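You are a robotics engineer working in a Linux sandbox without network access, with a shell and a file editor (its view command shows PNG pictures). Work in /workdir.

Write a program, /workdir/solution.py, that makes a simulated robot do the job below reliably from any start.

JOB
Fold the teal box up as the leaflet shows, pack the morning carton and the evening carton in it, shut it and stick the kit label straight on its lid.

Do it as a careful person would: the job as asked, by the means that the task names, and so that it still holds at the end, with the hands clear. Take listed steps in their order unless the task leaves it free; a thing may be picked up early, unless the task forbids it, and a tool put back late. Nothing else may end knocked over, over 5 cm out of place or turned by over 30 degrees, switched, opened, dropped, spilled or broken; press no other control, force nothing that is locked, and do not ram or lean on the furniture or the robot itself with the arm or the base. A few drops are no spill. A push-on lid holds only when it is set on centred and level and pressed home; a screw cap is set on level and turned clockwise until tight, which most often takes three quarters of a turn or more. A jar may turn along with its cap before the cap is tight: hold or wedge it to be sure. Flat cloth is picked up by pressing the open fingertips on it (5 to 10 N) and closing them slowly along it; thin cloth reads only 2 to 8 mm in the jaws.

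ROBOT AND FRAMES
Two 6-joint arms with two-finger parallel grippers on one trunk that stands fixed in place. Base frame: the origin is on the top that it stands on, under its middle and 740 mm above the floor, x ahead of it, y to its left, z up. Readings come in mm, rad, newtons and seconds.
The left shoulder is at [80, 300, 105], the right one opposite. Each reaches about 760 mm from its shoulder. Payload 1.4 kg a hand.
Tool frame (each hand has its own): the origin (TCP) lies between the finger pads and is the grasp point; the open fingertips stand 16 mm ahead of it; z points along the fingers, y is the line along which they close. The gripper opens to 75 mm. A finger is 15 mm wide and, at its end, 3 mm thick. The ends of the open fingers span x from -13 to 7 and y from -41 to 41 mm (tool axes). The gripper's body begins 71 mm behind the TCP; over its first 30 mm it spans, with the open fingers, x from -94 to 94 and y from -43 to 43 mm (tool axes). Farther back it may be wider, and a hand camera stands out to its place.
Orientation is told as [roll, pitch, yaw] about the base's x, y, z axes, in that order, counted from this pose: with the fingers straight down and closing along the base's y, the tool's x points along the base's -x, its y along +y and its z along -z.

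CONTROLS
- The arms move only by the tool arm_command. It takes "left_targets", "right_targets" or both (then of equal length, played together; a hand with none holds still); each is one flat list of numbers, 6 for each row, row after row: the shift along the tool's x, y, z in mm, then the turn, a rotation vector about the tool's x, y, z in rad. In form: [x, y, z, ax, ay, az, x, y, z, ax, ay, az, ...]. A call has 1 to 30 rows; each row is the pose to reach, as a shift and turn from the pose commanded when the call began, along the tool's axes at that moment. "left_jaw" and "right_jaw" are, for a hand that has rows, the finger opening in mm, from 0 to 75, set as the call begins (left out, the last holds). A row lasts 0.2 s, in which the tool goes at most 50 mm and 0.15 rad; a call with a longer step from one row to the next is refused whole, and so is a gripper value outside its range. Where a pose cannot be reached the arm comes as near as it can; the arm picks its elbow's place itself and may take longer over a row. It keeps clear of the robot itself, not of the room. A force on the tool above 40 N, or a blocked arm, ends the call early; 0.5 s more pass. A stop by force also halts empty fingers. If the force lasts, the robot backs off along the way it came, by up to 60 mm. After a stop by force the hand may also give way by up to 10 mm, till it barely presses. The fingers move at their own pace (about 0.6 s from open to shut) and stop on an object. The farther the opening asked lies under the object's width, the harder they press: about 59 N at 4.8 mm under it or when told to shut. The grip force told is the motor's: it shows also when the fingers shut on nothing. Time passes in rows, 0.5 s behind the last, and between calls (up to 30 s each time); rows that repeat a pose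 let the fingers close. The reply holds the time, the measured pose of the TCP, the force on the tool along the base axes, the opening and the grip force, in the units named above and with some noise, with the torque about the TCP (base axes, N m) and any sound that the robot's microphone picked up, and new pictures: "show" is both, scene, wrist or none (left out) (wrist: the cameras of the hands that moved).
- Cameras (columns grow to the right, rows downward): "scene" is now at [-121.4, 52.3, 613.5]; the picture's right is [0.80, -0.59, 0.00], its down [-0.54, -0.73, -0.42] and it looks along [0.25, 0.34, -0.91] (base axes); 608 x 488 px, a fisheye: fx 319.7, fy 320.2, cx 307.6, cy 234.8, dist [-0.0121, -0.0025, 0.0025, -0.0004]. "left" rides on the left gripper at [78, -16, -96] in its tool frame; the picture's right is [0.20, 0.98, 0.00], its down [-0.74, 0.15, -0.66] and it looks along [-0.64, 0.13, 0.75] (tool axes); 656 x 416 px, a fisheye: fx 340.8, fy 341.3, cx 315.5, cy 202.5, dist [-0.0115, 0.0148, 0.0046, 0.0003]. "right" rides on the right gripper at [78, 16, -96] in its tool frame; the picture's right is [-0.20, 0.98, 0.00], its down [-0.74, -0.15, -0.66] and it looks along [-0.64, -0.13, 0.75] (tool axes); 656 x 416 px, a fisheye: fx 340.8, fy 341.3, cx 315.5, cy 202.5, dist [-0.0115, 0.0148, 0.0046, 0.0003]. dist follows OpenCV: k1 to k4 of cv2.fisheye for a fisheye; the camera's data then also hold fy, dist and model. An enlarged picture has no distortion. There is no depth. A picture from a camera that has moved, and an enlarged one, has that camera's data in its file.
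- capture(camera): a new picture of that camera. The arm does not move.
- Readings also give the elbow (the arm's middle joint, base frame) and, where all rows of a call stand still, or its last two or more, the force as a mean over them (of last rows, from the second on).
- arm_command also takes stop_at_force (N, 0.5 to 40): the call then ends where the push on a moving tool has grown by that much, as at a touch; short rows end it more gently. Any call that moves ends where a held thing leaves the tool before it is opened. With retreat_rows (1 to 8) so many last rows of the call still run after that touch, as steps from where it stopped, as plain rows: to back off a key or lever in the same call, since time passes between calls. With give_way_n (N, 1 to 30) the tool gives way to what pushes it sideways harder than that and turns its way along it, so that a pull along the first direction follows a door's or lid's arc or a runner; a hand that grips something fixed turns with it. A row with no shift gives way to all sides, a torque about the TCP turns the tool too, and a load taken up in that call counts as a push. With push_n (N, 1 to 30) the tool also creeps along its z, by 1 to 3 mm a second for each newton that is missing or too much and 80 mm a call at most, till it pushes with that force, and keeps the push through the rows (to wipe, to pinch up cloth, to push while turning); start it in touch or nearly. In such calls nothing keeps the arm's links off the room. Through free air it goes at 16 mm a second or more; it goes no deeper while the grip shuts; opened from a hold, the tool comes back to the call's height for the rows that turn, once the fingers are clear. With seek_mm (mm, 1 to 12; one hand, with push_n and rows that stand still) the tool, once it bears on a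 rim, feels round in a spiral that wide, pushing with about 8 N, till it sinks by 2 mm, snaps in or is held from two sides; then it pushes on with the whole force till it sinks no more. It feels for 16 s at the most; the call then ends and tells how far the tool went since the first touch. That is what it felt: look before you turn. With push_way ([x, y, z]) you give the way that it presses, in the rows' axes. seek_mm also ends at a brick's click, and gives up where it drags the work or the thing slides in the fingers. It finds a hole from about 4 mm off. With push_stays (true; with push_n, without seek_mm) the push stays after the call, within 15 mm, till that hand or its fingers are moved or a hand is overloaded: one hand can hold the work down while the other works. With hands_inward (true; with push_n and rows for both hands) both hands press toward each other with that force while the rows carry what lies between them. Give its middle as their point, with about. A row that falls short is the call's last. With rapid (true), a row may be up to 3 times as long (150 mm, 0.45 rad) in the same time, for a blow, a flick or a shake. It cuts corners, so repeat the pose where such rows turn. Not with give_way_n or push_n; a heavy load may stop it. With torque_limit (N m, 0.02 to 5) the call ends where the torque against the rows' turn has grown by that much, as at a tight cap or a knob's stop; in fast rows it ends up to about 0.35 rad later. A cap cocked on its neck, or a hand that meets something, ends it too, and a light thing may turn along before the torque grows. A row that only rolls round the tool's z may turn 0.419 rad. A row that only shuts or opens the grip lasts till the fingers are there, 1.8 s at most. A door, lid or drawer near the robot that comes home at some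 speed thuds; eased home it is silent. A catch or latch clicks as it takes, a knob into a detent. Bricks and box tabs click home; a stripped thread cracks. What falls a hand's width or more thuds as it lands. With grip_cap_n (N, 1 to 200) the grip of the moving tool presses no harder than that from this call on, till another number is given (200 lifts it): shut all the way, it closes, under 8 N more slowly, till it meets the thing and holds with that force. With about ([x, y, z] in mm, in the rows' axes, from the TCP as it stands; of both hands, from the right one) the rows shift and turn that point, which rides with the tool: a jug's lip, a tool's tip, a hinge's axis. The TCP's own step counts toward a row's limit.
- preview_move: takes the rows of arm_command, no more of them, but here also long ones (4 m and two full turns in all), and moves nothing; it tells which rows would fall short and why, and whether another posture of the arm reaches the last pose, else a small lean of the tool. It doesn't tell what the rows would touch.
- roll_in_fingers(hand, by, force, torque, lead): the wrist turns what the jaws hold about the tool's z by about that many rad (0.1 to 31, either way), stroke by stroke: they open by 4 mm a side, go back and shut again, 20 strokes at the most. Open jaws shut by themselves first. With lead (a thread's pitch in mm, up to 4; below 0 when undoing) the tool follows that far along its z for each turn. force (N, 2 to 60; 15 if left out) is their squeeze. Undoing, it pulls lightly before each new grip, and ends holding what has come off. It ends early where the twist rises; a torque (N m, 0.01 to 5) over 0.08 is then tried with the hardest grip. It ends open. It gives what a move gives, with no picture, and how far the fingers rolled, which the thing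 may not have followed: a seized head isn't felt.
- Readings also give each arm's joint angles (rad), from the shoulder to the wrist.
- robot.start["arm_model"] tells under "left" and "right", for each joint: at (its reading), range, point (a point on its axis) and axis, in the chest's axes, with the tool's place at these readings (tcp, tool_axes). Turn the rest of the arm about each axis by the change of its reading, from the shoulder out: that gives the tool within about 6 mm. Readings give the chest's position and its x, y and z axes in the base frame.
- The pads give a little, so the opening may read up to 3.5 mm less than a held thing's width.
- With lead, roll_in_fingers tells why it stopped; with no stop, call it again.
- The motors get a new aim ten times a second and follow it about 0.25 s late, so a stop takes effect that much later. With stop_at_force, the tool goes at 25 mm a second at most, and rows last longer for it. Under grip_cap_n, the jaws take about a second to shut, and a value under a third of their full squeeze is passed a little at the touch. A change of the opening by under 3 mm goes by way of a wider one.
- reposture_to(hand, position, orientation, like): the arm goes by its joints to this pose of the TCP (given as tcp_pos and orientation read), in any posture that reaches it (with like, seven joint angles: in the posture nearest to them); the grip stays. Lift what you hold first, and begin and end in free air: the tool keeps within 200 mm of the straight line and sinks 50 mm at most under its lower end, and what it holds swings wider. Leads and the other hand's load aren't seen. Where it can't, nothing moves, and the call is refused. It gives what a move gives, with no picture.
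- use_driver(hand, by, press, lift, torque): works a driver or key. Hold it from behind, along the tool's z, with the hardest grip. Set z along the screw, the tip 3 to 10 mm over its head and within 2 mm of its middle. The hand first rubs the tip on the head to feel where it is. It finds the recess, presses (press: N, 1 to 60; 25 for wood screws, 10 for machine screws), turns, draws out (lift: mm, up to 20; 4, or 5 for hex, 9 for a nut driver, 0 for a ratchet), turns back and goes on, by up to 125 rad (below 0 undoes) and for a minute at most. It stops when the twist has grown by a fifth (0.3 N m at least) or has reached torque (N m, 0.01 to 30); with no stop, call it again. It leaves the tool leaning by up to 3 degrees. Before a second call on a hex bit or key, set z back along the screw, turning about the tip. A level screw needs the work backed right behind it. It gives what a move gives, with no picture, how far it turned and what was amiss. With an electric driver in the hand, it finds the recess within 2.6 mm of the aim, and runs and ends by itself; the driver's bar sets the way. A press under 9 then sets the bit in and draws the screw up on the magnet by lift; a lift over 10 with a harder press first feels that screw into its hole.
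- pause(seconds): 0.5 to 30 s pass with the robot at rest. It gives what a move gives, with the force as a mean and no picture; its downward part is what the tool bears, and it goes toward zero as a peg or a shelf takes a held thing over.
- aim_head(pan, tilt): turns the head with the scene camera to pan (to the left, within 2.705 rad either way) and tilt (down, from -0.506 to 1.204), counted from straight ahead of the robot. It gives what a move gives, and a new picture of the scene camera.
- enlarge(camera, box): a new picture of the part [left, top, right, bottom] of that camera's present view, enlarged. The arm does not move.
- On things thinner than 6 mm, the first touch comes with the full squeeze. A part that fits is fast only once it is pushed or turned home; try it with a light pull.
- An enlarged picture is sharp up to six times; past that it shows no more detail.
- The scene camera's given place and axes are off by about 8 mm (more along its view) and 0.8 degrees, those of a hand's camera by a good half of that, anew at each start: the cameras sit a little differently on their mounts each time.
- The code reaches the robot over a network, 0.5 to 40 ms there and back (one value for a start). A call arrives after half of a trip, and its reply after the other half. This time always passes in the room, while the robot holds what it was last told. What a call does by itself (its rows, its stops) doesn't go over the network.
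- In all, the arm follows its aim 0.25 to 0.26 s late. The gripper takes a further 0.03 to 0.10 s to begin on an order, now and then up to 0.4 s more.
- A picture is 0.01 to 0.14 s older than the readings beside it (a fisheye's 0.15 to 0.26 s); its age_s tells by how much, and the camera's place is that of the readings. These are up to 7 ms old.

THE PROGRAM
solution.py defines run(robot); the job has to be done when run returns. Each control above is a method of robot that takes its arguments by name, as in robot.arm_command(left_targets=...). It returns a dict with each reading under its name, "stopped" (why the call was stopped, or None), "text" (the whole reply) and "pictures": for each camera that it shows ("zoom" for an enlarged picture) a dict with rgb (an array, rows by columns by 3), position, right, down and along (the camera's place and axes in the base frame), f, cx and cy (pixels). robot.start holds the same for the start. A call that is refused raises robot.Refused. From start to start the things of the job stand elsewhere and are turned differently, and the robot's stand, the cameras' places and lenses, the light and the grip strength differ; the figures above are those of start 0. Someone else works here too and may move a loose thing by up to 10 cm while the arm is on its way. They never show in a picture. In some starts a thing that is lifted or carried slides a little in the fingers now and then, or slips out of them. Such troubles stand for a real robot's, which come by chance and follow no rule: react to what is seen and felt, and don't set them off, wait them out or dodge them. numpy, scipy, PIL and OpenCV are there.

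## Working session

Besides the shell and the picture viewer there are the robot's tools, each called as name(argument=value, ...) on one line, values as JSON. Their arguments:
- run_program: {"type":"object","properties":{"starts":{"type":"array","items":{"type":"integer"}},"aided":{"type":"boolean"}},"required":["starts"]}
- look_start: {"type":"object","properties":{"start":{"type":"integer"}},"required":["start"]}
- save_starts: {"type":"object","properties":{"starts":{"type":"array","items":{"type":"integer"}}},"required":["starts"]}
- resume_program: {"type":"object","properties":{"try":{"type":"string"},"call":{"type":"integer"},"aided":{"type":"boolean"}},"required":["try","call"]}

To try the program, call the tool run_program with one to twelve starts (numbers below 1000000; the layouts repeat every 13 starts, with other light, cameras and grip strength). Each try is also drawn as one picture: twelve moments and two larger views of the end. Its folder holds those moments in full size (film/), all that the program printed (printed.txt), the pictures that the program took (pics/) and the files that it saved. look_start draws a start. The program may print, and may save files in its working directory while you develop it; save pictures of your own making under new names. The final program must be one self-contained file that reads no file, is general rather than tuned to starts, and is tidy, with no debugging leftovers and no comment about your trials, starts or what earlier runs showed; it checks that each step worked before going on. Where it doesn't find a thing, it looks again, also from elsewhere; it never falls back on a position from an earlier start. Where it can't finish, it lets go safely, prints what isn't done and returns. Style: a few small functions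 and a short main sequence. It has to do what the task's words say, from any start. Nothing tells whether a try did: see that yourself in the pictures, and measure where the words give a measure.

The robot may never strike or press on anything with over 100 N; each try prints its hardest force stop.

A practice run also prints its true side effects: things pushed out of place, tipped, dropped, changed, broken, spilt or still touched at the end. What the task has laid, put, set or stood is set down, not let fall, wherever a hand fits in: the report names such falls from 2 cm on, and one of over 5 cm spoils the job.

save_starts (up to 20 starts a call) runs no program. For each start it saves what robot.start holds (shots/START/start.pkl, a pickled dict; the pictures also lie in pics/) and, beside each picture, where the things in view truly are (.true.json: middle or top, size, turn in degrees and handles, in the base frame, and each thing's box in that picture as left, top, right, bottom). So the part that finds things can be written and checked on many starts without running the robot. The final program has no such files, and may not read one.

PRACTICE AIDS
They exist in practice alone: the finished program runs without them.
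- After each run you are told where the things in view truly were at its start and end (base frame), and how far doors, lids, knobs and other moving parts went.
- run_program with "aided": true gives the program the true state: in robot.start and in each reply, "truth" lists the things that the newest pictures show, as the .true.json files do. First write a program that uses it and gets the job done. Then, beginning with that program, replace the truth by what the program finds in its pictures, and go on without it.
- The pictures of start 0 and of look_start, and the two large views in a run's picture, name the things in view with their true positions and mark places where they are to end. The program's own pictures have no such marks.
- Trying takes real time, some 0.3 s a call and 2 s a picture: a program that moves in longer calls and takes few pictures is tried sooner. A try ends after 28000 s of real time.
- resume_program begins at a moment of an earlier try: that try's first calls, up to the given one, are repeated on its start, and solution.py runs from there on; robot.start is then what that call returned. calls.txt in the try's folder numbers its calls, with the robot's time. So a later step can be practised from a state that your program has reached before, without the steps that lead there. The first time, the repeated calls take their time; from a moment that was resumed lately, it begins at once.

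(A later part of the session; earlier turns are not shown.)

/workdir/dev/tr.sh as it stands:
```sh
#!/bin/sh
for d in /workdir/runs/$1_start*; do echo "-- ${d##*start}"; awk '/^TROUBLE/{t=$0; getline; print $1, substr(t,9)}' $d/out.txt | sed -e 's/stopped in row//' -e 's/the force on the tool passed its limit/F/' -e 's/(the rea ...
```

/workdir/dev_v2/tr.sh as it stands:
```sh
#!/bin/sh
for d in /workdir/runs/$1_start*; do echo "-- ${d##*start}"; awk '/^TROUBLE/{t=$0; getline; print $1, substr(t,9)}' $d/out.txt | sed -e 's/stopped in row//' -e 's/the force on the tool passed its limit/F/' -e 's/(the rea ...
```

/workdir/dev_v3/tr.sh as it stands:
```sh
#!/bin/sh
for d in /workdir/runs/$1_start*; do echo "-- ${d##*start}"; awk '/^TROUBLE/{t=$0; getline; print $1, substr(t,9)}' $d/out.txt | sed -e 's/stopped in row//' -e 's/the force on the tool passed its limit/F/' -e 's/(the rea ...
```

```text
truly, parts that move: teal box right inner wall turns from 90 (shut) to 0 (open) degrees: -0 at the start, -1.4 to 102.9 on the way, 87.3 at the end; teal box right wall top turns from 90 (shut) to 0 (open) degrees: -0 at the start, -1.5 to 99.2 on the way, 92 at the end; teal box right front ear turns from 90 (shut) to 0 (open) degrees: -0 at the start, -0 to 145.9 on the way, 89.4 at the end; teal box right outer wall turns from 90 (shut) to 0 (open) degrees: -0 at the start, -2 to 90.4 on the way, 89.5 at the end; teal box right back ear turns from 90 (shut) to 0 (open) degrees: 0 at the start, -1.2 to 150.8 on the way, 89.5 at the end; teal box front wall turns from 90 (shut) to 0 (open) degrees: 0 at the start, 0 to 99.7 on the way, 84.4 at the end; teal box right lid wing turns from 90 (shut) to 0 (open) degrees: 0 at the start, 0 to 164.3 on the way, 94.8 at the end;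 teal box back wall turns from 90 (shut) to 0 (open) degrees: -0 at the start, -0.2 to 93.4 on the way, 91.3 at the end
Stopped: the label is lost. Not done: sticking the label on.

start 69: the program ran to its end; ended at 1434 s after 631 calls; force stops 0; side effects: none; picture: runs/084_start69/film.png
truly, at the start (base frame, mm): teal box middle [133.0, -89.0, 2.0], turned -75.0 degrees; morning carton middle [34.0, 162.0, 9.0], turned -162.0 degrees; teal box inside top [137.0, -88.0, 3.0], turned -75.0 degrees; evening carton middle [225.0, 220.0, 9.0], turned -73.0 degrees; kit label middle [243.0, -424.0, 75.0], turned -94.0 degrees; label feeder middle [283.0, -427.0, 38.0], turned -94.0 degrees; teal box right lid wing middle [314.0, -143.0, 2.0], turned to 0.0 degrees (shut 90.0, open 0.0); teal box right back ear middle [238.0, -173.0, 2.0], turned to 0.0 degrees (shut 90.0, open 0.0); teal box right inner wall middle [180.0, -266.0, 2.0], turned to -0.0 degrees (shut 90.0, open 0.0); teal box right wall top middle [172.0, -235.0, 2.0], turned to -0.0 degrees (shut 90.0, open 0.0); teal box right outer wall middle [163.0, -203.0, 2.0], turned to -0.0 degrees (shut 90.0, open 0.0); teal box tuck flap middle [362.0, -29.0, 2.0], turned to -0.0 degrees (shut 90.0, open 0.0); teal box lid middle [288.0, -48.0, 2.0], turned to -0.0 degrees (shut 90.0, open 0.0); teal box left lid wing middle [264.0, 47.0, 2.0], turned to 0.0 degrees (shut 90.0, open 0.0); box leaflet middle [503.0, -2.0, 133.0], turned -87.0 degrees; teal box back wall middle [212.0, -68.0, 2.0], turned to -0.0 degrees (shut 90.0, open 0.0)
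truly, at the end (base frame, mm): teal box middle [296.0, -67.0, 2.0], turned -64.0 degrees; kit label middle [308.0, -84.0, 60.0], turned -65.0 degrees; label feeder middle [283.0, -427.0, 38.0], turned -94.0 degrees; teal box right wall top middle [333.0, -144.0, 60.0], turned to 91.9 degrees (shut 90.0, open 0.0); teal box right front ear middle [304.0, -158.0, 32.0], turned to 89.4 degrees (shut 90.0, open 0.0); teal box right outer wall middle [334.0, -147.0, 31.0], turned to 89.5 degrees (shut 90.0, open 0.0); teal box right inner wall middle [331.0, -140.0, 32.0], turned to 87.4 degrees (shut 90.0, open 0.0); teal box right lid wing middle [335.0, -131.0, 37.0], turned to 97.4 degrees (shut 90.0, open 0.0); teal box right back ear middle [361.0, -130.0, 32.0], turned to 89.4 degrees (shut 90.0, open 0.0); teal box lid middle [302.0, -64.0, 58.0], turned to 97.8 degrees (shut 90.0, open 0.0); teal box front wall middle [246.0, -91.0, 31.0], turned to 84.1 degrees (shut 90.0, open 0.0); teal box tuck flap middle [254.0, -87.0, 30.0], turned to 80.8 degrees (shut 90.0, open 0.0); teal box back wall middle [344.0, -43.0, 31.0], turned to 84.8 degrees (shut 90.0, open 0.0); teal box left wall top middle [259.0, 10.0, 60.0], turned to 92.1 degrees (shut 90.0, open 0.0); teal box left outer wall middle [257.0, 13.0, 31.0], turned to 89.5 degrees (shut 90.0, open 0.0); teal box left lid wing middle [270.0, 3.0, 37.0], turned to 97.1 degrees (shut 90.0, open 0.0)
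truly, parts that move: teal box right lid wing turns from 90 (shut) to 0 (open) degrees: 0 at the start, 0 to 168.1 on the way, 97.4 at the end; teal box right back ear turns from 90 (shut) to 0 (open) degrees: 0 at the start, -1.6 to 153.8 on the way, 89.4 at the end; teal box right inner wall turns from 90 (shut) to 0 (open) degrees: -0 at the start, -0 to 98.7 on the way, 87.4 at the end; teal box right wall top turns from 90 (shut) to 0 (open) degrees: -0 at the start, -0.1 to 95.8 on the way, 91.9 at the end; teal box right outer wall turns from 90 (shut) to 0 (open) degrees: -0 at the start, -0 to 90.4 on the way, 89.5 at the end; teal box tuck flap turns from 90 (shut) to 0 (open) degrees: -0 at the start, -0.2 to 105.4 on the way, 80.8 at the end; teal box lid turns from 90 (shut) to 0 (open) degrees: -0 at the start, -3.5 to 97.9 on the way, 97.8 at the end; teal box left lid wing turns from 90 (shut) to 0 (open) degrees: 0 at the start, 0 to 167.8 on the way, 97.1 at the end

start 70: the program ran to its end; ended at 1556 s after 706 calls; force stops 0; side effects: tk label is still touched; picture: runs/084_start70/film.png
truly, at the start (base frame, mm): teal box middle [173.0, 134.0, 2.0], turned 104.0 degrees; morning carton middle [195.0, -190.0, 9.0], turned 50.0 degrees; teal box inside top [169.0, 133.0, 3.0], turned 104.0 degrees; evening carton middle [31.0, -116.0, 9.0], turned -81.0 degrees; kit label middle [139.0, 497.0, 75.0], turned 99.0 degrees; teal box right front ear middle [223.0, 257.0, 2.0], turned to -0.0 degrees (shut 90.0, open 0.0); teal box front wall middle [251.0, 154.0, 2.0], turned to 0.0 degrees (shut 90.0, open 0.0); teal box right outer wall middle [144.0, 248.0, 2.0], turned to -0.0 degrees (shut 90.0, open 0.0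); teal box right wall top middle [136.0, 280.0, 2.0], turned to -0.0 degrees (shut 90.0, open 0.0); teal box right inner wall middle [128.0, 311.0, 2.0], turned to -0.0 degrees (shut 90.0, open 0.0); teal box left front ear middle [276.0, 49.0, 2.0], turned to -0.0 degrees (shut 90.0, open 0.0); teal box left inner wall middle [217.0, -43.0, 2.0], turned to -0.0 degrees (shut 90.0, open 0.0); teal box right back ear middle [69.0, 219.0, 2.0], turned to 0.0 degrees (shut 90.0, open 0.0); teal box left outer wall middle [201.0, 19.0, 2.0], turned to -0.0 degrees (shut 90.0, open 0.0); teal box left wall top middle [209.0, -12.0, 2.0], turned to -0.0 degrees (shut 90.0, open 0.0); label feeder middle [99.0, 490.0, 38.0], turned 99.0 degrees
truly, at the end (base frame, mm): kit label middle [320.0, 416.0, 167.0], turned 42.0 degrees; teal box right wall top middle [288.0, -208.0, 60.0], turned to 91.5 degrees (shut 90.0, open 0.0); teal box right outer wall middle [288.0, -211.0, 31.0], turned to 89.5 degrees (shut 90.0, open 0.0); teal box right inner wall middle [289.0, -204.0, 32.0], turned to 87.8 degrees (shut 90.0, open 0.0); teal box right lid wing middle [290.0, -198.0, 37.0], turned to 94.4 degrees (shut 90.0, open 0.0); label feeder middle [99.0, 490.0, 38.0], turned 99.0 degrees; teal box lid middle [291.0, -123.0, 58.0], turned to 91.3 degrees (shut 90.0, open 0.0); teal box back wall middle [342.0, -124.0, 31.0], turned to 91.3 degrees (shut 90.0, open 0.0); teal box tuck flap middle [242.0, -121.0, 30.0], turned to 88.1 degrees (shut 90.0, open 0.0); teal box front wall middle [237.0, -121.0, 31.0], turned to 84.1 degrees (shut 90.0, open 0.0); teal box left wall top middle [294.0, -37.0, 60.0], turned to 91.9 degrees (shut 90.0, open 0.0); red tray middle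 [100.0, -690.0, 18.0], turned 90.0 degrees
truly, parts that move: teal box right front ear turns from 90 (shut) to 0 (open) degrees: -0 at the start, -0 to 145.9 on the way, 89.4 at the end; teal box front wall turns from 90 (shut) to 0 (open) degrees: 0 at the start, -0.2 to 99.1 on the way, 84.1 at the end; teal box right outer wall turns from 90 (shut) to 0 (open) degrees: -0 at the start, -0.5 to 90.4 on the way, 89.5 at the end; teal box right wall top turns from 90 (shut) to 0 (open) degrees: -0 at the start, -0.4 to 99.6 on the way, 91.5 at the end; teal box right inner wall turns from 90 (shut) to 0 (open) degrees: -0 at the start, -0.3 to 95.6 on the way, 87.8 at the end; teal box left front ear turns from 90 (shut) to 0 (open) degrees: -0 at the start, -0 to 156.7 on the way, 89.4 at the end; teal box left inner wall turns from 90 (shut) to 0 (open) degrees: -0 at the start, -2.5 to 98.7 on the way, 87.4 at the end; teal box right back ear turns from 90 (shut) to 0 (open) degrees: 0 at the start, -1.3 to 149.4 on the way, 89.5 at the end
Stopped: not to be seen: label. Not done: sticking the label on.

start 71: the program ran to its end; ended at 1594 s after 690 calls; force stops 0; side effects: none; picture: runs/084_start71/film.png
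truly, at the start (base frame, mm): teal box middle [149.0, -120.0, 2.0], turned -121.0 degrees; morning carton middle [236.0, 274.0, 9.0], turned 45.0 degrees; teal box inside top [152.0, -122.0, 3.0], turned -121.0 degrees; evening carton middle [127.0, 210.0, 9.0], turned 85.0 degrees; kit label middle [195.0, -466.0, 75.0], turned -121.0 degrees; teal box tuck flap middle [351.0, -242.0, 2.0], turned to -0.0 degrees (shut 90.0, open 0.0); teal box lid middle [286.0, -203.0, 2.0], turned to -0.0 degrees (shut 90.0, open 0.0); teal box right lid wing middle [236.0, -287.0, 2.0], turned to 0.0 degrees (shut 90.0, open 0.0); teal box left lid wing middle [337.0, -119.0, 2.0], turned to 0.0 degrees (shut 90.0, open 0.0); box leaflet middle [506.0, -97.0, 133.0], turned -88.0 degrees; teal box back wall middle [219.0, -162.0, 2.0], turned to -0.0 degrees (shut 90.0, open 0.0); label feeder middle [229.0, -486.0, 38.0], turned -121.0 degrees; teal box right back ear middle [162.0, -253.0, 2.0], turned to 0.0 degrees (shut 90.0, open 0.0); teal box left back ear middle [273.0, -69.0, 2.0], turned to 0.0 degrees (shut 90.0, open 0.0); teal box left inner wall middle [244.0, 37.0, 2.0], turned to -0.0 degrees (shut 90.0, open 0.0); teal box right outer wall middle [88.0, -221.0, 2.0], turned to -0.0 degrees (shut 90.0, open 0.0)
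truly, at the end (base frame, mm): teal box middle [278.0, -111.0, 2.0], turned -62.0 degrees; kit label middle [290.0, -128.0, 60.0], turned -57.0 degrees; label feeder middle [229.0, -487.0, 38.0], turned -121.0 degrees; teal box right wall top middle [318.0, -186.0, 60.0], turned to 94.2 degrees (shut 90.0, open 0.0); teal box right front ear middle [291.0, -201.0, 32.0], turned to 89.4 degrees (shut 90.0, open 0.0); teal box right outer wall middle [320.0, -189.0, 31.0], turned to 89.5 degrees (shut 90.0, open 0.0); teal box right inner wall middle [317.0, -183.0, 31.0], turned to 85.0 degrees (shut 90.0, open 0.0); teal box right lid wing middle [317.0, -175.0, 37.0], turned to 96.3 degrees (shut 90.0, open 0.0); teal box right back ear middle [345.0, -172.0, 30.0], turned to 89.4 degrees (shut 90.0, open 0.0); teal box lid middle [281.0, -110.0, 58.0], turned to 94.8 degrees (shut 90.0, open 0.0); teal box front wall middle [230.0, -137.0, 31.0], turned to 84.8 degrees (shut 90.0, open 0.0); teal box tuck flap middle [236.0, -134.0, 30.0], turned to 84.2 degrees (shut 90.0, open 0.0); teal box back wall middle [324.0, -86.0, 31.0], turned to 87.8 degrees (shut 90.0, open 0.0); box leaflet middle [506.0, -97.0, 133.0], turned -88.0 degrees; teal box left wall top middle [237.0, -36.0, 61.0], turned to 89.1 degrees (shut 90.0, open 0.0); teal box left lid wing middle [247.0, -44.0, 37.0], turned to 97.9 degrees (shut 90.0, open 0.0)
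truly, parts that move: teal box tuck flap turns from 90 (shut) to 0 (open) degrees: -0 at the start, -0.5 to 105.8 on the way, 84.2 at the end; teal box lid turns from 90 (shut) to 0 (open) degrees: -0 at the start, -3.4 to 95.3 on the way, 94.8 at the end; teal box right lid wing turns from 90 (shut) to 0 (open) degrees: 0 at the start, 0 to 166.1 on the way, 96.3 at the end; teal box left lid wing turns from 90 (shut) to 0 (open) degrees: 0 at the start, 0 to 168.9 on the way, 97.9 at the end; teal box back wall turns from 90 (shut) to 0 (open) degrees: -0 at the start, -0 to 94.6 on the way, 87.8 at the end; teal box right back ear turns from 90 (shut) to 0 (open) degrees: 0 at the start, -9.4 to 150 on the way, 89.4 at the end; teal box left back ear turns from 90 (shut) to 0 (open) degrees: 0 at the start, -1.3 to 151.4 on the way, 89.4 at the end; teal box left inner wall turns from 90 (shut) to 0 (open) degrees: -0 at the start, -0 to 94.6 on the way, 90.2 at the end

start 73: the program ran to its end; ended at 1846 s after 760 calls; force stops 0; side effects: none; picture: runs/084_start73/film.png
truly, at the start (base frame, mm): teal box middle [219.0, -226.0, 2.0], turned 103.0 degrees; morning carton middle [17.0, -433.0, 9.0], turned -9.0 degrees; teal box inside top [215.0, -227.0, 3.0], turned 103.0 degrees; evening carton middle [87.0, -522.0, 9.0], turned 150.0 degrees; kit label middle [242.0, 86.0, 75.0], turned 81.0 degrees; teal box left front ear middle [320.0, -312.0, 2.0], turned to -0.0 degrees (shut 90.0, open 0.0); teal box front wall middle [297.0, -208.0, 2.0], turned to 0.0 degrees (shut 90.0, open 0.0); teal box left outer wall middle [245.0, -341.0, 2.0], turned to -0.0 degrees (shut 90.0, open 0.0); teal box left wall top middle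 [253.0, -373.0, 2.0], turned to -0.0 degrees (shut 90.0, open 0.0); teal box left inner wall middle [260.0, -404.0, 2.0], turned to -0.0 degrees (shut 90.0, open 0.0); teal box right front ear middle [272.0, -103.0, 2.0], turned to -0.0 degrees (shut 90.0, open 0.0); teal box back wall middle [140.0, -244.0, 2.0], turned to -0.0 degrees (shut 90.0, open 0.0); label feeder middle [202.0, 92.0, 38.0], turned 81.0 degrees; teal box right outer wall middle [192.0, -111.0, 2.0], turned to -0.0 degrees (shut 90.0, open 0.0); teal box right wall top middle [185.0, -79.0, 2.0], turned to -0.0 degrees (shut 90.0, open 0.0); teal box left lid wing middle [84.0, -358.0, 2.0], turned to 0.0 degrees (shut 90.0, open 0.0)
truly, at the end (base frame, mm): teal box middle [254.0, -105.0, 2.0], turned -85.0 degrees; kit label middle [261.0, -127.0, 60.0], turned 94.0 degrees; teal box right wall top middle [262.0, -190.0, 61.0], turned to 89.7 degrees (shut 90.0, open 0.0); teal box right back ear middle [294.0, -187.0, 32.0], turned to 89.4 degrees (shut 90.0, open 0.0); teal box right outer wall middle [262.0, -193.0, 31.0], turned to 89.5 degrees (shut 90.0, open 0.0); teal box right inner wall middle [262.0, -186.0, 32.0], turned to 89.6 degrees (shut 90.0, open 0.0); teal box right lid wing middle [270.0, -179.0, 37.0], turned to 95.4 degrees (shut 90.0, open 0.0); teal box right front ear middle [230.0, -193.0, 32.0], turned to 89.4 degrees (shut 90.0, open 0.0); teal box lid middle [262.0, -104.0, 58.0], turned to 98.6 degrees (shut 90.0, open 0.0); teal box back wall middle [309.0, -100.0, 31.0], turned to 84.0 degrees (shut 90.0, open 0.0); teal box tuck flap middle [209.0, -109.0, 30.0], turned to 79.9 degrees (shut 90.0, open 0.0); teal box front wall middle [200.0, -110.0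, 31.0], turned to 83.5 degrees (shut 90.0, open 0.0); label feeder middle [202.0, 92.0, 38.0], turned 81.0 degrees; teal box left wall top middle [247.0, -20.0, 61.0], turned to 89.6 degrees (shut 90.0, open 0.0); teal box left outer wall middle [246.0, -17.0, 31.0], turned to 89.5 degrees (shut 90.0, open 0.0); teal box left front ear middle [214.0, -23.0, 32.0], turned to 89.4 degrees (shut 90.0, open 0.0)
truly, parts that move: teal box left front ear turns from 90 (shut) to 0 (open) degrees: -0 at the start, -0 to 142.7 on the way, 89.4 at the end; teal box front wall turns from 90 (shut) to 0 (open) degrees: 0 at the start, -0.1 to 99 on the way, 83.5 at the end; teal box left outer wall turns from 90 (shut) to 0 (open) degrees: -0 at the start, -2.4 to 90.4 on the way, 89.5 at the end; teal box left wall top turns from 90 (shut) to 0 (open) degrees: -0 at the start, -1.5 to 98.6 on the way, 89.6 at the end; teal box left inner wall turns from 90 (shut) to 0 (open) degrees: -0 at the start, -1.5 to 95.4 on the way, 89.7 at the end; teal box right front ear turns from 90 (shut) to 0 (open) degrees: -0 at the start, -0 to 155 on the way, 89.4 at the end; teal box back wall turns from 90 (shut) to 0 (open) degrees: -0 at the start, -0.1 to 88.6 on the way, 84 at the end; teal box right outer wall turns from 90 (shut) to 0 (open) degrees: -0 at the start, -20.5 to 90.5 on the way, 89.5 at the end

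start 74: the program ran to its end; ended at 1414 s after 588 calls; force stops 0; side effects: none; picture: runs/084_start74/film.png
truly, at the start (base frame, mm): teal box middle [137.0, -119.0, 2.0], turned 70.0 degrees; morning carton middle [111.0, -463.0, 9.0], turned -177.0 degrees; teal box inside top [133.0, -118.0, 3.0], turned 70.0 degrees; evening carton middle [230.0, -484.0, 9.0], turned 8.0 degrees; kit label middle [239.0, 150.0, 75.0], turned 51.0 degrees; label feeder middle [207.0, 176.0, 38.0], turned 51.0 degrees; teal box left front ear middle [175.0, -247.0, 2.0], turned to -0.0 degrees (shut 90.0, open 0.0); teal box front wall middle [213.0, -146.0, 2.0], turned to 0.0 degrees (shut 90.0, open 0.0); teal box right front ear middle [248.0, -45.0, 2.0], turned to -0.0 degrees (shut 90.0, open 0.0); teal box left outer wall middle [97.0, -230.0, 2.0], turned to -0.0 degrees (shut 90.0, open 0.0); teal box right inner wall middle [199.0, 53.0, 2.0], turned to -0.0 degrees (shut 90.0, open 0.0); teal box left wall top middle [86.0, -261.0, 2.0], turned to -0.0 degrees (shut 90.0, open 0.0); teal box left inner wall middle [75.0, -291.0, 2.0], turned to -0.0 degrees (shut 90.0, open 0.0); teal box right wall top middle [188.0, 23.0, 2.0], turned to -0.0 degrees (shut 90.0, open 0.0); teal box right outer wall middle [177.0, -8.0, 2.0], turned to -0.0 degrees (shut 90.0, open 0.0); teal box left back ear middle [26.0, -193.0, 2.0], turned to 0.0 degrees (shut 90.0, open 0.0)
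truly, at the end (base frame, mm): teal box middle [253.0, -122.0, 2.0], turned -103.0 degrees; kit label middle [249.0, -143.0, 60.0], turned 78.0 degrees; teal box right wall top middle [235.0, -205.0, 60.0], turned to 91.5 degrees (shut 90.0, open 0.0); teal box right outer wall middle [234.0, -209.0, 31.0], turned to 89.5 degrees (shut 90.0, open 0.0); teal box right lid wing middle [239.0, -195.0, 37.0], turned to 97.2 degrees (shut 90.0, open 0.0); teal box right inner wall middle [236.0, -202.0, 32.0], turned to 87.8 degrees (shut 90.0, open 0.0); teal box right front ear middle [204.0, -198.0, 32.0], turned to 89.4 degrees (shut 90.0, open 0.0); label feeder middle [208.0, 176.0, 38.0], turned 51.0 degrees; teal box back wall middle [303.0, -133.0, 31.0], turned to 90.8 degrees (shut 90.0, open 0.0); teal box lid middle [254.0, -122.0, 58.0], turned to 91.9 degrees (shut 90.0, open 0.0); teal box tuck flap middle [206.0, -112.0, 30.0], turned to 87.4 degrees (shut 90.0, open 0.0); teal box front wall middle [200.0, -110.0, 31.0], turned to 83.9 degrees (shut 90.0, open 0.0); teal box left wall top middle [272.0, -39.0, 60.0], turned to 91.3 degrees (shut 90.0, open 0.0); teal box left lid wing middle [271.0, -49.0, 37.0], turned to 95.2 degrees (shut 90.0, open 0.0); teal box left inner wall middle [271.0, -43.0, 32.0], turned to 88.0 degrees (shut 90.0, open 0.0); teal box left outer wall middle [273.0, -36.0, 31.0], turned to 89.5 degrees (shut 90.0, open 0.0)
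truly, parts that move: teal box left front ear turns from 90 (shut) to 0 (open) degrees: -0 at the start, -0 to 145.5 on the way, 89.4 at the end; teal box front wall turns from 90 (shut) to 0 (open) degrees: 0 at the start, 0 to 99.6 on the way, 83.9 at the end; teal box right front ear turns from 90 (shut) to 0 (open) degrees: -0 at the start, -0 to 155.3 on the way, 89.4 at the end; teal box left outer wall turns from 90 (shut) to 0 (open) degrees: -0 at the start, -0.1 to 90.4 on the way, 89.5 at the end; teal box right inner wall turns from 90 (shut) to 0 (open) degrees: -0 at the start, -1.7 to 94.6 on the way, 87.8 at the end; teal box left wall top turns from 90 (shut) to 0 (open) degrees: -0 at the start, -0 to 99.5 on the way, 91.3 at the end; teal box left inner wall turns from 90 (shut) to 0 (open) degrees: -0 at the start, -0 to 94.3 on the way, 88 at the end; teal box right wall top turns from 90 (shut) to 0 (open) degrees: -0 at the start, -1.7 to 95.7 on the way, 91.5 at the end

start 75: the program ran to its end; ended at 1251 s after 540 calls; force stops 0; side effects: none; picture: runs/084_start75/film.png
truly, at the start (base frame, mm): teal box middle [262.0, -20.0, 2.0], turned 93.0 degrees; morning carton middle [205.0, -449.0, 9.0], turned 78.0 degrees; teal box inside top [258.0, -20.0, 3.0], turned 93.0 degrees; evening carton middle [261.0, -321.0, 9.0], turned 141.0 degrees; kit label middle [266.0, 375.0, 75.0], turned 127.0 degrees; label feeder middle [234.0, 351.0, 38.0], turned 127.0 degrees; teal box left inner wall middle [273.0, -202.0, 2.0], turned to -0.0 degrees (shut 90.0, open 0.0); teal box left wall top middle [271.0, -170.0, 2.0], turned to -0.0 degrees (shut 90.0, open 0.0); teal box left front ear middle [348.0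, -122.0, 2.0], turned to -0.0 degrees (shut 90.0, open 0.0); teal box right inner wall middle [251.0, 163.0, 2.0], turned to -0.0 degrees (shut 90.0, open 0.0); teal box left outer wall middle [269.0, -138.0, 2.0], turned to -0.0 degrees (shut 90.0, open 0.0); teal box right front ear middle [335.0, 92.0, 2.0], turned to -0.0 degrees (shut 90.0, open 0.0); teal box right wall top middle [253.0, 131.0, 2.0], turned to -0.0 degrees (shut 90.0, open 0.0); teal box right outer wall middle [255.0, 98.0, 2.0], turned to -0.0 degrees (shut 90.0, open 0.0); teal box left back ear middle [189.0, -132.0, 2.0], turned to 0.0 degrees (shut 90.0, open 0.0); teal box front wall middle [342.0, -15.0, 2.0], turned to 0.0 degrees (shut 90.0, open 0.0)
truly, at the end (base frame, mm): teal box middle [280.0, -102.0, 2.0], turned -54.0 degrees; kit label middle [288.0, -117.0, 60.0], turned 126.0 degrees; label feeder middle [234.0, 351.0, 38.0], turned 127.0 degrees; teal box right wall top middle [330.0, -171.0, 61.0], turned to 82.2 degrees (shut 90.0, open 0.0); teal box right front ear middle [304.0, -190.0, 32.0], turned to 89.6 degrees (shut 90.0, open 0.0); teal box right outer wall middle [332.0, -173.0, 31.0], turned to 89.5 degrees (shut 90.0, open 0.0); teal box right inner wall middle [328.0, -168.0, 33.0], turned to 97.0 degrees (shut 90.0, open 0.0); teal box right lid wing middle [327.0, -160.0, 37.0], turned to 96.3 degrees (shut 90.0, open 0.0); teal box front wall middle [236.0, -134.0, 30.0], turned to 82.5 degrees (shut 90.0, open 0.0); teal box tuck flap middle [241.0, -130.0, 30.0], turned to 85.9 degrees (shut 90.0, open 0.0); teal box lid middle [282.0, -101.0, 58.0], turned to 93.2 degrees (shut 90.0, open 0.0); teal box back wall middle [322.0, -71.0, 31.0],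 turned to 89.4 degrees (shut 90.0, open 0.0); teal box left wall top middle [230.0, -33.0, 61.0], turned to 82.4 degrees (shut 90.0, open 0.0); teal box left lid wing middle [239.0, -40.0, 37.0], turned to 97.9 degrees (shut 90.0, open 0.0); teal box left front ear middle [204.0, -52.0, 32.0], turned to 89.6 degrees (shut 90.0, open 0.0); teal box left inner wall middle [232.0, -36.0, 33.0], turned to 96.8 degrees (shut 90.0, open 0.0)
truly, parts that move: teal box left inner wall turns from 90 (shut) to 0 (open) degrees: -0 at the start, -3.1 to 108.6 on the way, 96.8 at the end; teal box left wall top turns from 90 (shut) to 0 (open) degrees: -0 at the start, -4.2 to 86.3 on the way, 82.4 at the end; teal box left front ear turns from 90 (shut) to 0 (open) degrees: -0 at the start, -0 to 155.5 on the way, 89.6 at the end; teal box right inner wall turns from 90 (shut) to 0 (open) degrees: -0 at the start, -0.5 to 104.5 on the way, 97 at the end; teal box left outer wall turns from 90 (shut) to 0 (open) degrees: -0 at the start, -2.8 to 90.9 on the way, 89.5 at the end; teal box right front ear turns from 90 (shut) to 0 (open) degrees: -0 at the start, -0 to 147.5 on the way, 89.6 at the end; teal box right wall top turns from 90 (shut) to 0 (open) degrees: -0 at the start, -0.7 to 97.6 on the way, 82.2 at the end; teal box right outer wall turns from 90 (shut) to 0 (open) degrees: -0 at the start, -0 to 90.4 on the way, 89.5 at the end
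```

```bash
cd /workdir/dev && sh tr.sh 084; cut -c1-220 ../runs/084_start63/out.txt | head -90
```

```text
-- 63
[115] the finger slips off the cards edge [lift_lid]
[146] the finger slips off the cards edge [lift_lid]
[165] the finger slips off the cards edge [lift_lid]
[184] the finger slips off the cards edge [lift_lid]
[203] the finger slips off the cards edge [lift_lid]
[227] the finger slips off the cards edge [lift_lid]
[251] the finger slips off the cards edge [lift_lid]
[270] the finger slips off the cards edge [lift_lid]
-- 64
[472] a pose was out of reach [fold_tuck, move]
[485] a pose was out of reach [make_room, move_box, slide, take_hold, grip_side, move]
[494] a pose was out of reach [make_room, move_box, slide, take_hold, grip_side, move]
[503] a pose was out of reach [make_room, move_box, slide, take_hold, grip_side, move]
[512] a pose was out of reach [make_room, move_box, slide, take_hold, grip_side, move]
[521] a pose was out of reach [make_room, move_box, slide, take_hold, grip_side, move]
-- 65
[311] the right sides walls are not between the fingers [close_first_side, seat_tab]
[546] the label is lost [lay_label, find_label]
[563] the label is lost [lay_label, find_label]
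-- 66
[316] the front and the back wall do not stand upright [close_first_side, prop_walls]
-- 67
[388] the right sides walls are not between the fingers [close_second_side, seat_tab]
-- 68
[555] the label is lost [lay_label, find_label]
[581] a pose was out of reach [lay_label, leave, move]
[613] the label is lost [lay_label, find_label]
[630] the label is lost [lay_label, find_label]
-- 69
[560] the label is lost [lay_label, find_label]
[577] the label is lost [lay_label, find_label]
[594] the label is lost [lay_label, find_label]
-- 70
[124] a pose was out of reach [lay_out, push_blank, travel]
[505] the hand has slid off the rim [shut_lid, lead_lid]
[588] the box does not stay in its place [lay_label, bring_to_box]
[630] not to be seen: label [take_label, approach, search]
[668] not to be seen: label [take_label, approach, search]
[706] not to be seen: label [take_label, approach, search]
-- 71
[307] the front and the back wall do not stand upright [close_first_side, prop_walls]
[360] the front and the back wall do not stand upright [close_first_side, prop_walls]
[650] the label is lost [lay_label, find_label]
-- 73
[123] a pose was out of reach [lay_out, push_blank, travel]
[294] a pose was out of reach [bend_front, move]
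-- 74
-- 75
[500] the label is lost [lay_label, find_label]
[6] search blank 0.72 [133.7 -95.7 -87. ]  
[7] search label 0.63 [ 194. -470.  -90.]  
[8] search morning 0.80 [ 14.5 151.6 -96. ]  
[9] search evening 0.76 [276.7 135.4 155. ]  
[9] borders [344 352 360 368 376 384 432 420 502 537 572 607 616 616 616 616 616 616 616 616 616] walls 8  
[43] sights 10 of 11  
[77] sights 11 of 11  
[78] located q0.98 B(136.2 -96.9 -86.9) err(1.2 8.2 1.1)  
[79] calibrated 0.86  
[81] search blank 0.84 [119.7 -95.7 -87. ]  
[82] search label 0.64 [ 177.5 -475.4  -90. ]  
[83] search morning 0.85 [ -0.7 156.4 -96. ]  
[84] search evening 0.79 [266.3 137.5 155. ]  
[84] borders [332 340 348 356 368 376 400 408 404 540 578 616 616 616 616 616 616 616 616 616 616] walls 9  
[85] located q0.98 B(119.3 -95.4 -87.3) err(-0.9 -8.7 0.7)  
gauge (-9.9 -1.0 0.7)
=== call 86 t=98 real=249 fold_walls
[86] goal [128.5 -24.  -94.1] 11 now -23  
[88] pushed 8 [121.4 -38.8 -88.5] r:(157.6 20.5 6.2) e(2.3 -3.3 3.4) F(-1.3 0.3 -1.2) w0.1  box[128,-41,2]-89/0 
[91] located q1.00 B(118.6 -40.7 -88.3) err(0.3 -0.0 -0.0)  
[91] goal [128.5 -24.  -94.1] 11 now -5  
[93] pushed 4 [111.1 -36.8 -93.4] r:(181.0 38.9 2.6) e(-3.4 8.6 1.8) F(1.3 -2.5 -3.6) w0.1  box[122,-39,2]-92/0 
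[96] located q1.00 B(112.2 -38.7 -91.9) err(0.2 0.6 -0.6)  
[96] goal [128.5 -24.  -94.1] 11 now -1  
[98] pushed 3 [117.3 -36.7 -95.1] l:(197.2 -38.3 5.8) e(3.0 -4.1 4.2) F(0.2 1.3 -2.0) w0.0  box[127,-37,2]-95/0 
[101] located q1.00 B(118.3 -36.8 -94.7) err(0.3 0.8 -0.4)  
[101] goal [128.5 -24.  -94.1] 11 now 7  
=== call 102 t=142 real=322 fold_walls
[102] >> lift_lid right 7  
[106] bite r:(97.1 194.8 2.1) e(2.1 -1.7 2.1) F(-3.1 -4.2 -4.6) w45.6  box[127,-37,2]-95/0 
[107] lifted r:(93.9 148.1 89.8) e(-1.1 -13.7 -4.4) F(-0.5 0.4 -2.1) w45.3  box[127,-37,2]-95/0 
[110] bite r:(104.7 192.1 1.9) e(1.7 -1.7 1.9) F(-2.8 -4.3 -4.1) w45.7  box[127,-37,2]-95/0 
[111] lifted r:(103.2 144.9 88.0) e(0.2 -14.8 -4.4) F(-0.7 0.7 -2.6) w45.4  box[127,-37,2]-95/0 
[114] bite r:(89.1 197.9 1.9) e(1.1 -1.1 1.9) F(-2.8 -4.2 -4.1) w45.6  box[127,-37,2]-95/0 
[115] lifted r:(87.1 150.4 90.1) e(-0.9 -13.2 -5.7) F(-0.2 0.0 -1.2) w45.3  box[127,-37,2]-95/0 
TROUBLE the finger slips off the card's edge ['lift_lid']
[115] then l:(-6.6 -13.6 9.2) e(-1.8 -3.6 4.0) F(-0.6 0.6 -13.7) w0.0 r:(75.7 130.3 89.1) e(-0.6 -13.5 -4.5) F(-0.2 0.0 -1.2) w45.3  box[127,-37,2]-95/0 
[120] located q1.00 B(118.2 -36.8 -94.7) err(0.3 0.7 -0.4) B0 B0/1 F-0/0 
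[120] goal [124.6 -20.6 -99.2] 10 now 1  
[122] pushed 3 [114.2 -29.1 -98. ] r:(183.5 51.3 2.7) e(1.4 12.6 1.9) F(-0.6 -3.4 -2.4) w0.2  box[126,-36,2]-95/0 
[125] located q1.00 B(116.0 -35.3 -96.1) err(-0.2 0.4 -0.8)  
[125] goal [124.6 -20.6 -99.2] 10 now 0  
[128] pushed 3 [119.4 -24.5 -99.1] r:(120.1 -85.5 4.2) e(2.4 1.1 1.5) F(-0.6 -0.8 -2.8) w0.2  box[129,-24,2]-100/0 
[132] located q1.00 B(119.7 -23.4 -99.4) err(-0.1 0.3 -0.1)  
[132] goal [124.6 -20.6 -99.2] 10 now 7  
=== call 133 t=232 real=457 fold_walls
[133] >> lift_lid left 10  
[137] bite l:(91.4 195.8 4.1) e(-3.6 -0.7 4.1) F(-1.5 -4.4 -2.4) w45.8  box[129,-24,2]-100/0 
[138] lifted l:(96.8 142.8 82.5) e(1.8 -19.0 -11.7) F(-0.0 -0.2 0.1) w45.4  box[129,-24,2]-100/0 
[141] bite l:(99.3 192.8 4.0) e(-3.7 -1.0 4.0) F(-1.8 -4.0 -2.7) w45.9  box[129,-24,2]-100/0 
[142] lifted l:(106.0 139.1 80.3) e(3.0 -20.6 -12.1) F(-0.4 0.3 -0.2) w45.3  box[129,-24,2]-100/0 
[145] bite l:(86.0 197.5 4.0) e(-2.0 -1.4 4.0) F(-1.9 -4.2 -2.3) w45.9  box[129,-24,2]-100/0 
[146] lifted l:(90.8 143.7 82.5) e(2.8 -20.0 -13.2) F(-0.1 -0.1 0.5) w45.2  box[129,-24,2]-100/0 
TROUBLE the finger slips off the card's edge ['lift_lid']
[146] then l:(79.5 123.5 81.9) e(3.2 -20.3 -11.7) F(-0.1 -0.1 0.5) w45.2 r:(-5.1 -11.3 6.8) e(-0.3 -1.3 1.6) F(-0.3 0.2 -12.9) w0.2  box[129,-24,2]-100/0 
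[151] located q1.00 B(119.6 -23.4 -99.3) err(-0.1 0.2 -0.0) B0 B0/1 F-0/0 
[151] goal [125.6 -20.1 -97.5] 10 now 6  
=== call 152 t=292 real=549 fold_walls
[152] >> lift_lid right 9  
[156] bite r:(95.2 197.0 2.1) e(0.2 0.5 2.1) F(-1.5 -4.7 -1.4) w44.8  box[129,-24,2]-100/0 
[157] lifted r:(96.3 147.0 86.6) e(1.3 -14.7 -7.6) F(-0.2 0.1 -0.7) w44.6  box[128,-24,2]-100/0 
[160] bite r:(104.0 194.0 1.9) e(1.0 0.3 1.9) F(-2.6 -4.3 -3.3) w44.6  box[128,-24,2]-100/0 
[161] lifted r:(103.7 144.9 84.2) e(0.7 -14.8 -8.2) F(0.1 -0.1 -0.3) w44.6  box[128,-24,2]-100/0 
[164] bite r:(88.7 198.5 2.0) e(0.7 -0.5 2.0) F(-1.8 -4.5 -1.6) w45.0  box[128,-24,2]-100/0 
[165] lifted r:(88.9 149.6 88.5) e(0.9 -14.1 -7.3) F(0.1 -0.3 0.0) w44.5  box[128,-24,2]-100/0 
TROUBLE the finger slips off the card's edge ['lift_lid']
[165] then l:(-6.7 -13.2 9.2) e(-1.9 -3.2 4.0) F(-0.5 0.6 -13.4) w0.0 r:(77.6 129.4 87.6) e(1.3 -14.4 -6.0) F(0.1 -0.3 0.0) w44.5  box[128,-24,2]-100/0 
[170] located q1.00 B(119.5 -23.2 -99.3) err(-0.5 1.0 -0.0) B0 B1/1 F-0/0 
[170] goal [125.7 -18.4 -99.5] 7 now 4  
=== call 171 t=351 real=639 fold_walls
[171] >> lift_lid left 4  
[175] bite l:(91.2 195.8 3.4) e(-3.8 -0.8 3.4) F(-1.5 -4.3 -2.0) w44.8  box[128,-24,2]-100/0 
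[176] lifted l:(97.3 142.3 82.2) e(2.3 -19.5 -12.0) F(-0.4 0.2 -0.1) w44.6  box[128,-24,2]-100/0 
[179] bite l:(99.5 193.3 4.0) e(-3.5 -0.5 4.0) F(-1.3 -4.4 -1.4) w44.9  box[128,-24,2]-100/0 
[180] lifted l:(105.3 139.8 80.4) e(2.3 -19.9 -12.0) F(-0.2 0.1 -0.1) w44.5  box[128,-24,2]-100/0 
[183] bite l:(85.2 198.4 4.0) e(-2.8 -0.5 4.0) F(-2.0 -4.1 -2.8) w44.7  box[128,-24,2]-100/0 
[184] lifted l:(90.4 144.5 82.7) e(2.4 -19.2 -13.1) F(-0.1 -0.2 0.5) w44.6  box[128,-24,2]-100/0 
TROUBLE the finger slips off the card's edge ['lift_lid']
[184] then l:(79.1 124.3 82.1) e(2.8 -19.5 -11.5) F(-0.1 -0.2 0.5) w44.6 r:(-5.0 -12.7 7.2) e(-0.2 -2.7 1.9) F(-0.2 0.4 -12.9) w0.0  box[128,-24,2]-100/0 
[189] located q1.00 B(119.2 -23.1 -99.3) err(0.6 0.9 0.1) B0 B0/0 F-0/0 
[189] goal [ 122.     1.9 -103. ] 7 now 3  
=== call 190 t=411 real=748 fold_walls
[190] >> lift_lid right 3  
[194] bite r:(96.0 196.3 2.4) e(1.0 -0.2 2.4) F(-2.9 -4.2 -4.0) w45.2  box[128,-23,2]-100/0 
[195] lifted r:(95.2 147.9 86.6) e(0.2 -13.9 -7.5) F(0.1 -0.2 -0.1) w45.0  box[128,-23,2]-100/0 
[198] bite r:(103.3 193.3 2.2) e(0.3 -0.5 2.2) F(-2.7 -4.3 -4.1) w45.4  box[128,-23,2]-100/0 
[199] lifted r:(103.9 144.9 83.8) e(0.9 -14.8 -8.6) F(0.3 -0.3 0.4) w45.1  box[128,-23,2]-100/0 
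[202] bite r:(87.0 199.3 2.0) e(-1.0 0.3 2.0) F(-1.7 -4.5 -2.2) w45.2  box[128,-23,2]-100/0 
[203] lifted r:(87.7 150.1 89.1) e(-0.3 -13.5 -6.7) F(-0.1 0.0 -0.9) w44.8  box[128,-23,2]-100/0 
TROUBLE the finger slips off the card's edge ['lift_lid']
```

```bash
cd /workdir/dev && cat label.py
```

```text
from lid import *

# ---- The label ----

LABEL_PLACE = shift(20, 0, LID_TOP)
# The label is too stiff to be pinched across its slope: it is raised by shares of the fingers' slope as their opening shrinks.
CLOSING = [(0.2, 40), (0.4, 30), (0.6, 21), (0.8, 13), (0.8, 6), (0.8, 0)]
# The ways to lay the label: its turn on the lid and the hand's tilt.
FLIPS, TILTS = grid((0, np.pi), np.radians((35, 43, 51, 60)))


def label_spot(azimuth):
    """Where the fingertips pinch the label, with y along the fingers."""
    return shift(np.clip(20 * azimuth, -15, 15), -28 - 5 * abs(np.sin(azimuth))) @ turn("z", azimuth)


def pinching(tilt, camera, jaw=0):
    """The hand's pose about its lower fingertip, with its camera to the right (1) or to the left (-1)."""
    return turn("x", tilt) @ aim([0, 0, 16], -Z, camera * X) @ shift(y=-camera * jaw / 2)


def scoop(azimuth, tilt, camera):
    """A pose to look at the label from, four to get a finger under its overhang, and those that lift it as the fingers close."""
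    low, spot = -2 - 15 / np.tan(tilt), label_spot(azimuth)
    under = [spot @ shift(0, y, z) @ pinching(tilt, camera, 50) for y, z in ((-28, 16), (-28, low), (0, low), (0, 1))]
    before = shift(0, 25 * abs(np.sin(azimuth)), 24) @ under[0] @ shift(z=-25)
    return np.array([before, *under] + [laying(SAME, spot, tilt, camera, *step) for step in CLOSING])


def laying(target, spot, tilt, camera, share=0, jaw=0):
    """The hand's pose with the label's far edge at its place; at share 1 the label is straight, at 0 it lies flat."""
    reach, slope = carry(inverse(spot), outline("label"))[:, 1].max(), share * (np.pi / 2 - tilt)
    return target @ spot @ shift(0, reach * (1 - np.cos(slope)), reach * np.sin(slope) + 3.5) @ pinching(tilt, camera, jaw)


def label_presser(arm):
    """A function that gives stations on the label, with the hand turned so that it has most room beside the other one."""
    def at(stance, x, y, above=0, force=0):
        return on_lid(arm, x + arm.side * LABEL_PLACE[0, 3], y, above + 2, force, stance)

    def room(stance):
        poses = np.array([at(stance, *where)[0] for where in ((12, 0), (12, 0, 30), *zip(*grid((20, -20), (31, -31))))])
        return min(*arm.room(poses), *hands_gap(arm, poses[:2], arm.other.goal), 18) - abs(stance[0] - 30) / 10 - abs(stance[2]) / 50

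    stance = max(itertools.product((15, 30, 45), (-12, 12), (-45, 0, 45, 90, 135)), key=room)
    arm.rig.note(f"presser {room(stance):.0f} {stance}")  # dev
    return partial(at, stance)


def feeder_gap(spheres):
    return block_gap(spheres, (0, 38, -50), (60, 61, 50))


def hands_gap(arm, own, other):
    return gap(*(balls(hand, joints(hand, T))[..., 1:13, :] for hand, T in ((arm.hand, own), (arm.other.hand, other))))


def laying_merits(arm, spot, camera, places):
    """How good each way to lay the label is, with the box at each of the places."""
    targets = places[..., None, :, :] @ LABEL_PLACE @ turn("z", FLIPS)
    low, high = laying(targets, spot, TILTS, camera), shift(z=25) @ laying(targets, spot, TILTS, camera, 1)
    presser = places[..., None, :, :] @ inverse(arm.rig.box) @ on_lid(arm.other, 12 - arm.side * LABEL_PLACE[0, 3], 0)[0]
    room = np.min([arm.room(low), arm.room(high), np.minimum(hands_gap(arm, low, presser), arm.other.room(presser)) + 10], 0)
    return np.minimum(room, 15) + 20 * (TILTS - 1) + 2 * np.cos(FLIPS)


def feeder_under(rig, label):
    """The pose that the label had on its feeder, if it has only been shifted on it since."""
    return rig.feeder if length((rig.feeder - label)[:3, 3]) < 40 else label


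def list_scoops(rig, label):
    """The ways to take the label from its feeder, the best first: merit, poses, arm, spot and the camera's side."""
    options, tilts, feeder = [], np.radians(np.arange(30, 76, 5)), feeder_under(rig, label)
    for arm, azimuth, camera in itertools.product(rig.arms.values(), np.radians(np.arange(-110, 111, 10)), (1, -1)):
        poses = label @ scoop(azimuth, tilts, camera)
        poses[0] = true_pose(arm.hand, arm.errors, looking := within_ranges(arm.hand, arm.joints(poses[0])))
        own = balls(arm.hand, joints(arm.hand, poses))[..., 1:, :]
        room = np.min([body_gap(balls(arm.hand, looking)), *arm.room(poses[1:]), *feeder_gap(seen_from(feeder, own))], 0)
        finger = feeder_gap(seen_from(feeder, as_balls(carry(poses[3][:, None], (FINGER_EDGE[:-1] + 25 * Y) * [1, camera, 1]))))
        # Steep fingers push the label away rather than lift it, and an arm is inexact far over on the other side.
        against = 70 * np.maximum(0.77 - tilts, 0) + max(arm.side * label[1, 3] - 220, 0) / 4
        merits = np.minimum(room, 6) + np.minimum(room, 13) + 4 * np.minimum(finger, 2) + 20 * tilts - against
        options.append((*best(zip(merits, inverse(label) @ poses.swapaxes(0, 1))), arm, label_spot(azimuth), camera))
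    return sorted(options, key=lambda option: -option[0])


def suits_label(rig):
    """A function that tells how good places of the box are for sticking the label on."""
    scoops = list_scoops(rig, rig.things["label"])[:6]
    return lambda places: np.max([merit - scoops[0][0] + laying_merits(*held, places).max(-1) for merit, _, *held in scoops], 0)


def label_grasp(rig, label):
    merit, poses, arm, *held = best((merit + laying_merits(*held, rig.box).max(), poses, *held) for merit, poses, *held in list_scoops(rig, label))
    rig.note(f"grasp {merit:.0f} {laying_merits(arm, *held, rig.box).max():.0f} {arm.hand} {place_of(held[0]) * [1, 1, 57.3]} {np.degrees(np.arccos(-poses[0, 2, 2])):.0f}")  # dev
    return arm, 50, poses[0], poses[1:], *held


def fmt_label(rig, label):  # dev
    return [(t["centre"], t["yaw"], t.get("tilt")) for t in rig.state.get("truth", []) if t["name"] == "kit label"]  # dev
  # dev
  # dev
def take_label(rig):
    arm, poses, spot, camera = approach(rig, "label", lambda label: label_grasp(rig, label))
    label = rig.things["label"]
    rig.feeder = feeder_under(rig, label)
    arm.move(*label @ poses[:4], step=6)
    rig.note("scooped", arm)  # dev
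    for pose, (_, jaw) in zip(label @ poses[4:], CLOSING):
        arm.move(pose, jaw=jaw, step=4, rest=1)
        rig.note(f"closing {fmt_label(rig, label)}", arm)  # dev
    arm.leave(arm.goal, label @ shift(0, 8, 50) @ poses[-1], step=4)
    rig.note(f"taken {fmt_label(rig, label)}", arm)  # dev
    arm.load = [(4, x, 0, 50, 35) for x in (-20, 20)]
    return arm, spot, camera


def find_label(rig, guess, most=40):
    seen = recognise(view := look_at(rig, carry(guess, outline("label")), 25), "label", guess, 25, range(-most, most + 1, 8))
    rig.note(f"label {view.score:.2f} {None if seen is None else place_of(inverse(guess) @ seen) * [1, 1, 57.3]}")  # dev
    rig.check(seen is not None, "the label is lost")
    return view, seen


def fit_held_label(fingers, view, rough):
    """The label's pose about the fingertips, by the edges that it shows as it hangs from them in an arc."""
    corners, scale = outline("label")[:4], view.lens["f"] / length((fingers - view.pose)[:3, 3])
    rim = np.linspace(corners, np.roll(corners, 1, 0), 14)[1:-1].reshape(-1, 3)
    outward = np.sign(rim) * np.isclose(np.abs(rim), corners.max(0))
    paper = grey_closing(np.minimum(view.red, view.green), int(4 * scale)) / 255

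    def held(v):
        return inverse(fingers) @ rough @ place(*v[:3] * [8, 8, 0.2])

    def hanging(v, points):
        flat, way = carry(held(v), points), unit((turn("z", 0.3 * v[3]) @ held(v))[:3, 3])
        reach = (flat @ way).clip(0)[:, None]
        slope = 0.04 * v[4] + 0.0015 * (1 + v[5]) * reach
        return view.pixels(carry(fingers, flat + reach * ((np.cos(slope) - 1) * way - np.sin(slope) * Z)))

    def misfit(v):
        inside, outside = (sample(soft, hanging(v, rim + side * blur * outward), 0) for side in (-1, 1))
        return 0.03 * v @ v + (outside - inside).sum()

    v = np.zeros(6)
    for blur in (5, 2.5, 1):
        soft = cv2.GaussianBlur(paper, (0, 0), blur * scale)
        v = minimize(misfit, v, method="Powell", options={"xtol": 1e-2, "ftol": 1e-4}).x
    return held(v)


def lay_label(arm, spot, camera):
    """Lays the label down from its far edge on; the other hand pins it while the fingers draw out."""
    rig, presser = arm.rig, arm.other
    _, target, tilt = best(zip(laying_merits(arm, spot, camera, rig.box), LABEL_PLACE @ turn("z", FLIPS), TILTS))
    bring_to_box(arm, shift(z=25) @ laying(target, spot, tilt, camera, 1))
    target = rig.box @ shift(y=LID_TOP * np.cos(np.radians(rig.folds["back"]))) @ target
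    fingers = arm.pose @ inverse(pinching(np.pi / 2, camera))
    planned = spot  # dev
    spot = inverse(fit_held_label(fingers, *find_label(rig, fingers @ inverse(spot))))
    rig.note(f"held {place_of(planned @ inverse(spot)) * [1, 1, 57.3]} tilt {np.degrees(tilt):.0f}")  # dev
    arm.move(*[shift(z=z) @ laying(target, spot, tilt, camera, 1) for z in (20, 8)], step=6)
    arm.move(*[laying(target, spot, tilt, camera, share) for share in np.linspace(1, 0, 9)], step=4)
    on_label = label_presser(presser)
    presser.travel(on_label(12, 0, 30), jaw=1)
    presser.move(on_label(12, 0, 6), on_label(12, 0), on_label(12, 0, 0, 7), step=6)
    rig.note(f"pinned {fmt_label(rig, 0)}", arm, presser)  # dev
    out = [target @ spot @ shift(0, y, z) @ pinching(tilt, camera, 12) for y, z in ((0, 4.5), (-35, 5.5), (-45, 32))]
    arm.load = []
    arm.move(out[0], jaw=12, rest=2)
    arm.leave(*out[1:], step=3)


def press_label(arm):
    """Presses the label on spot by spot, since a stroke would drag the box along."""
    on_label = label_presser(arm)
    arm.travel(on_label(12, 0, 30), jaw=1)
    for x, y in zip(*grid((20, -20), (0, 31, -31))):
        arm.leave(on_label(x, y, 8), on_label(x, y), on_label(x, y, 0, 6), on_label(x, y, 0, 6), on_label(x, y, 8), step=12)
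    arm.rise(30)
```

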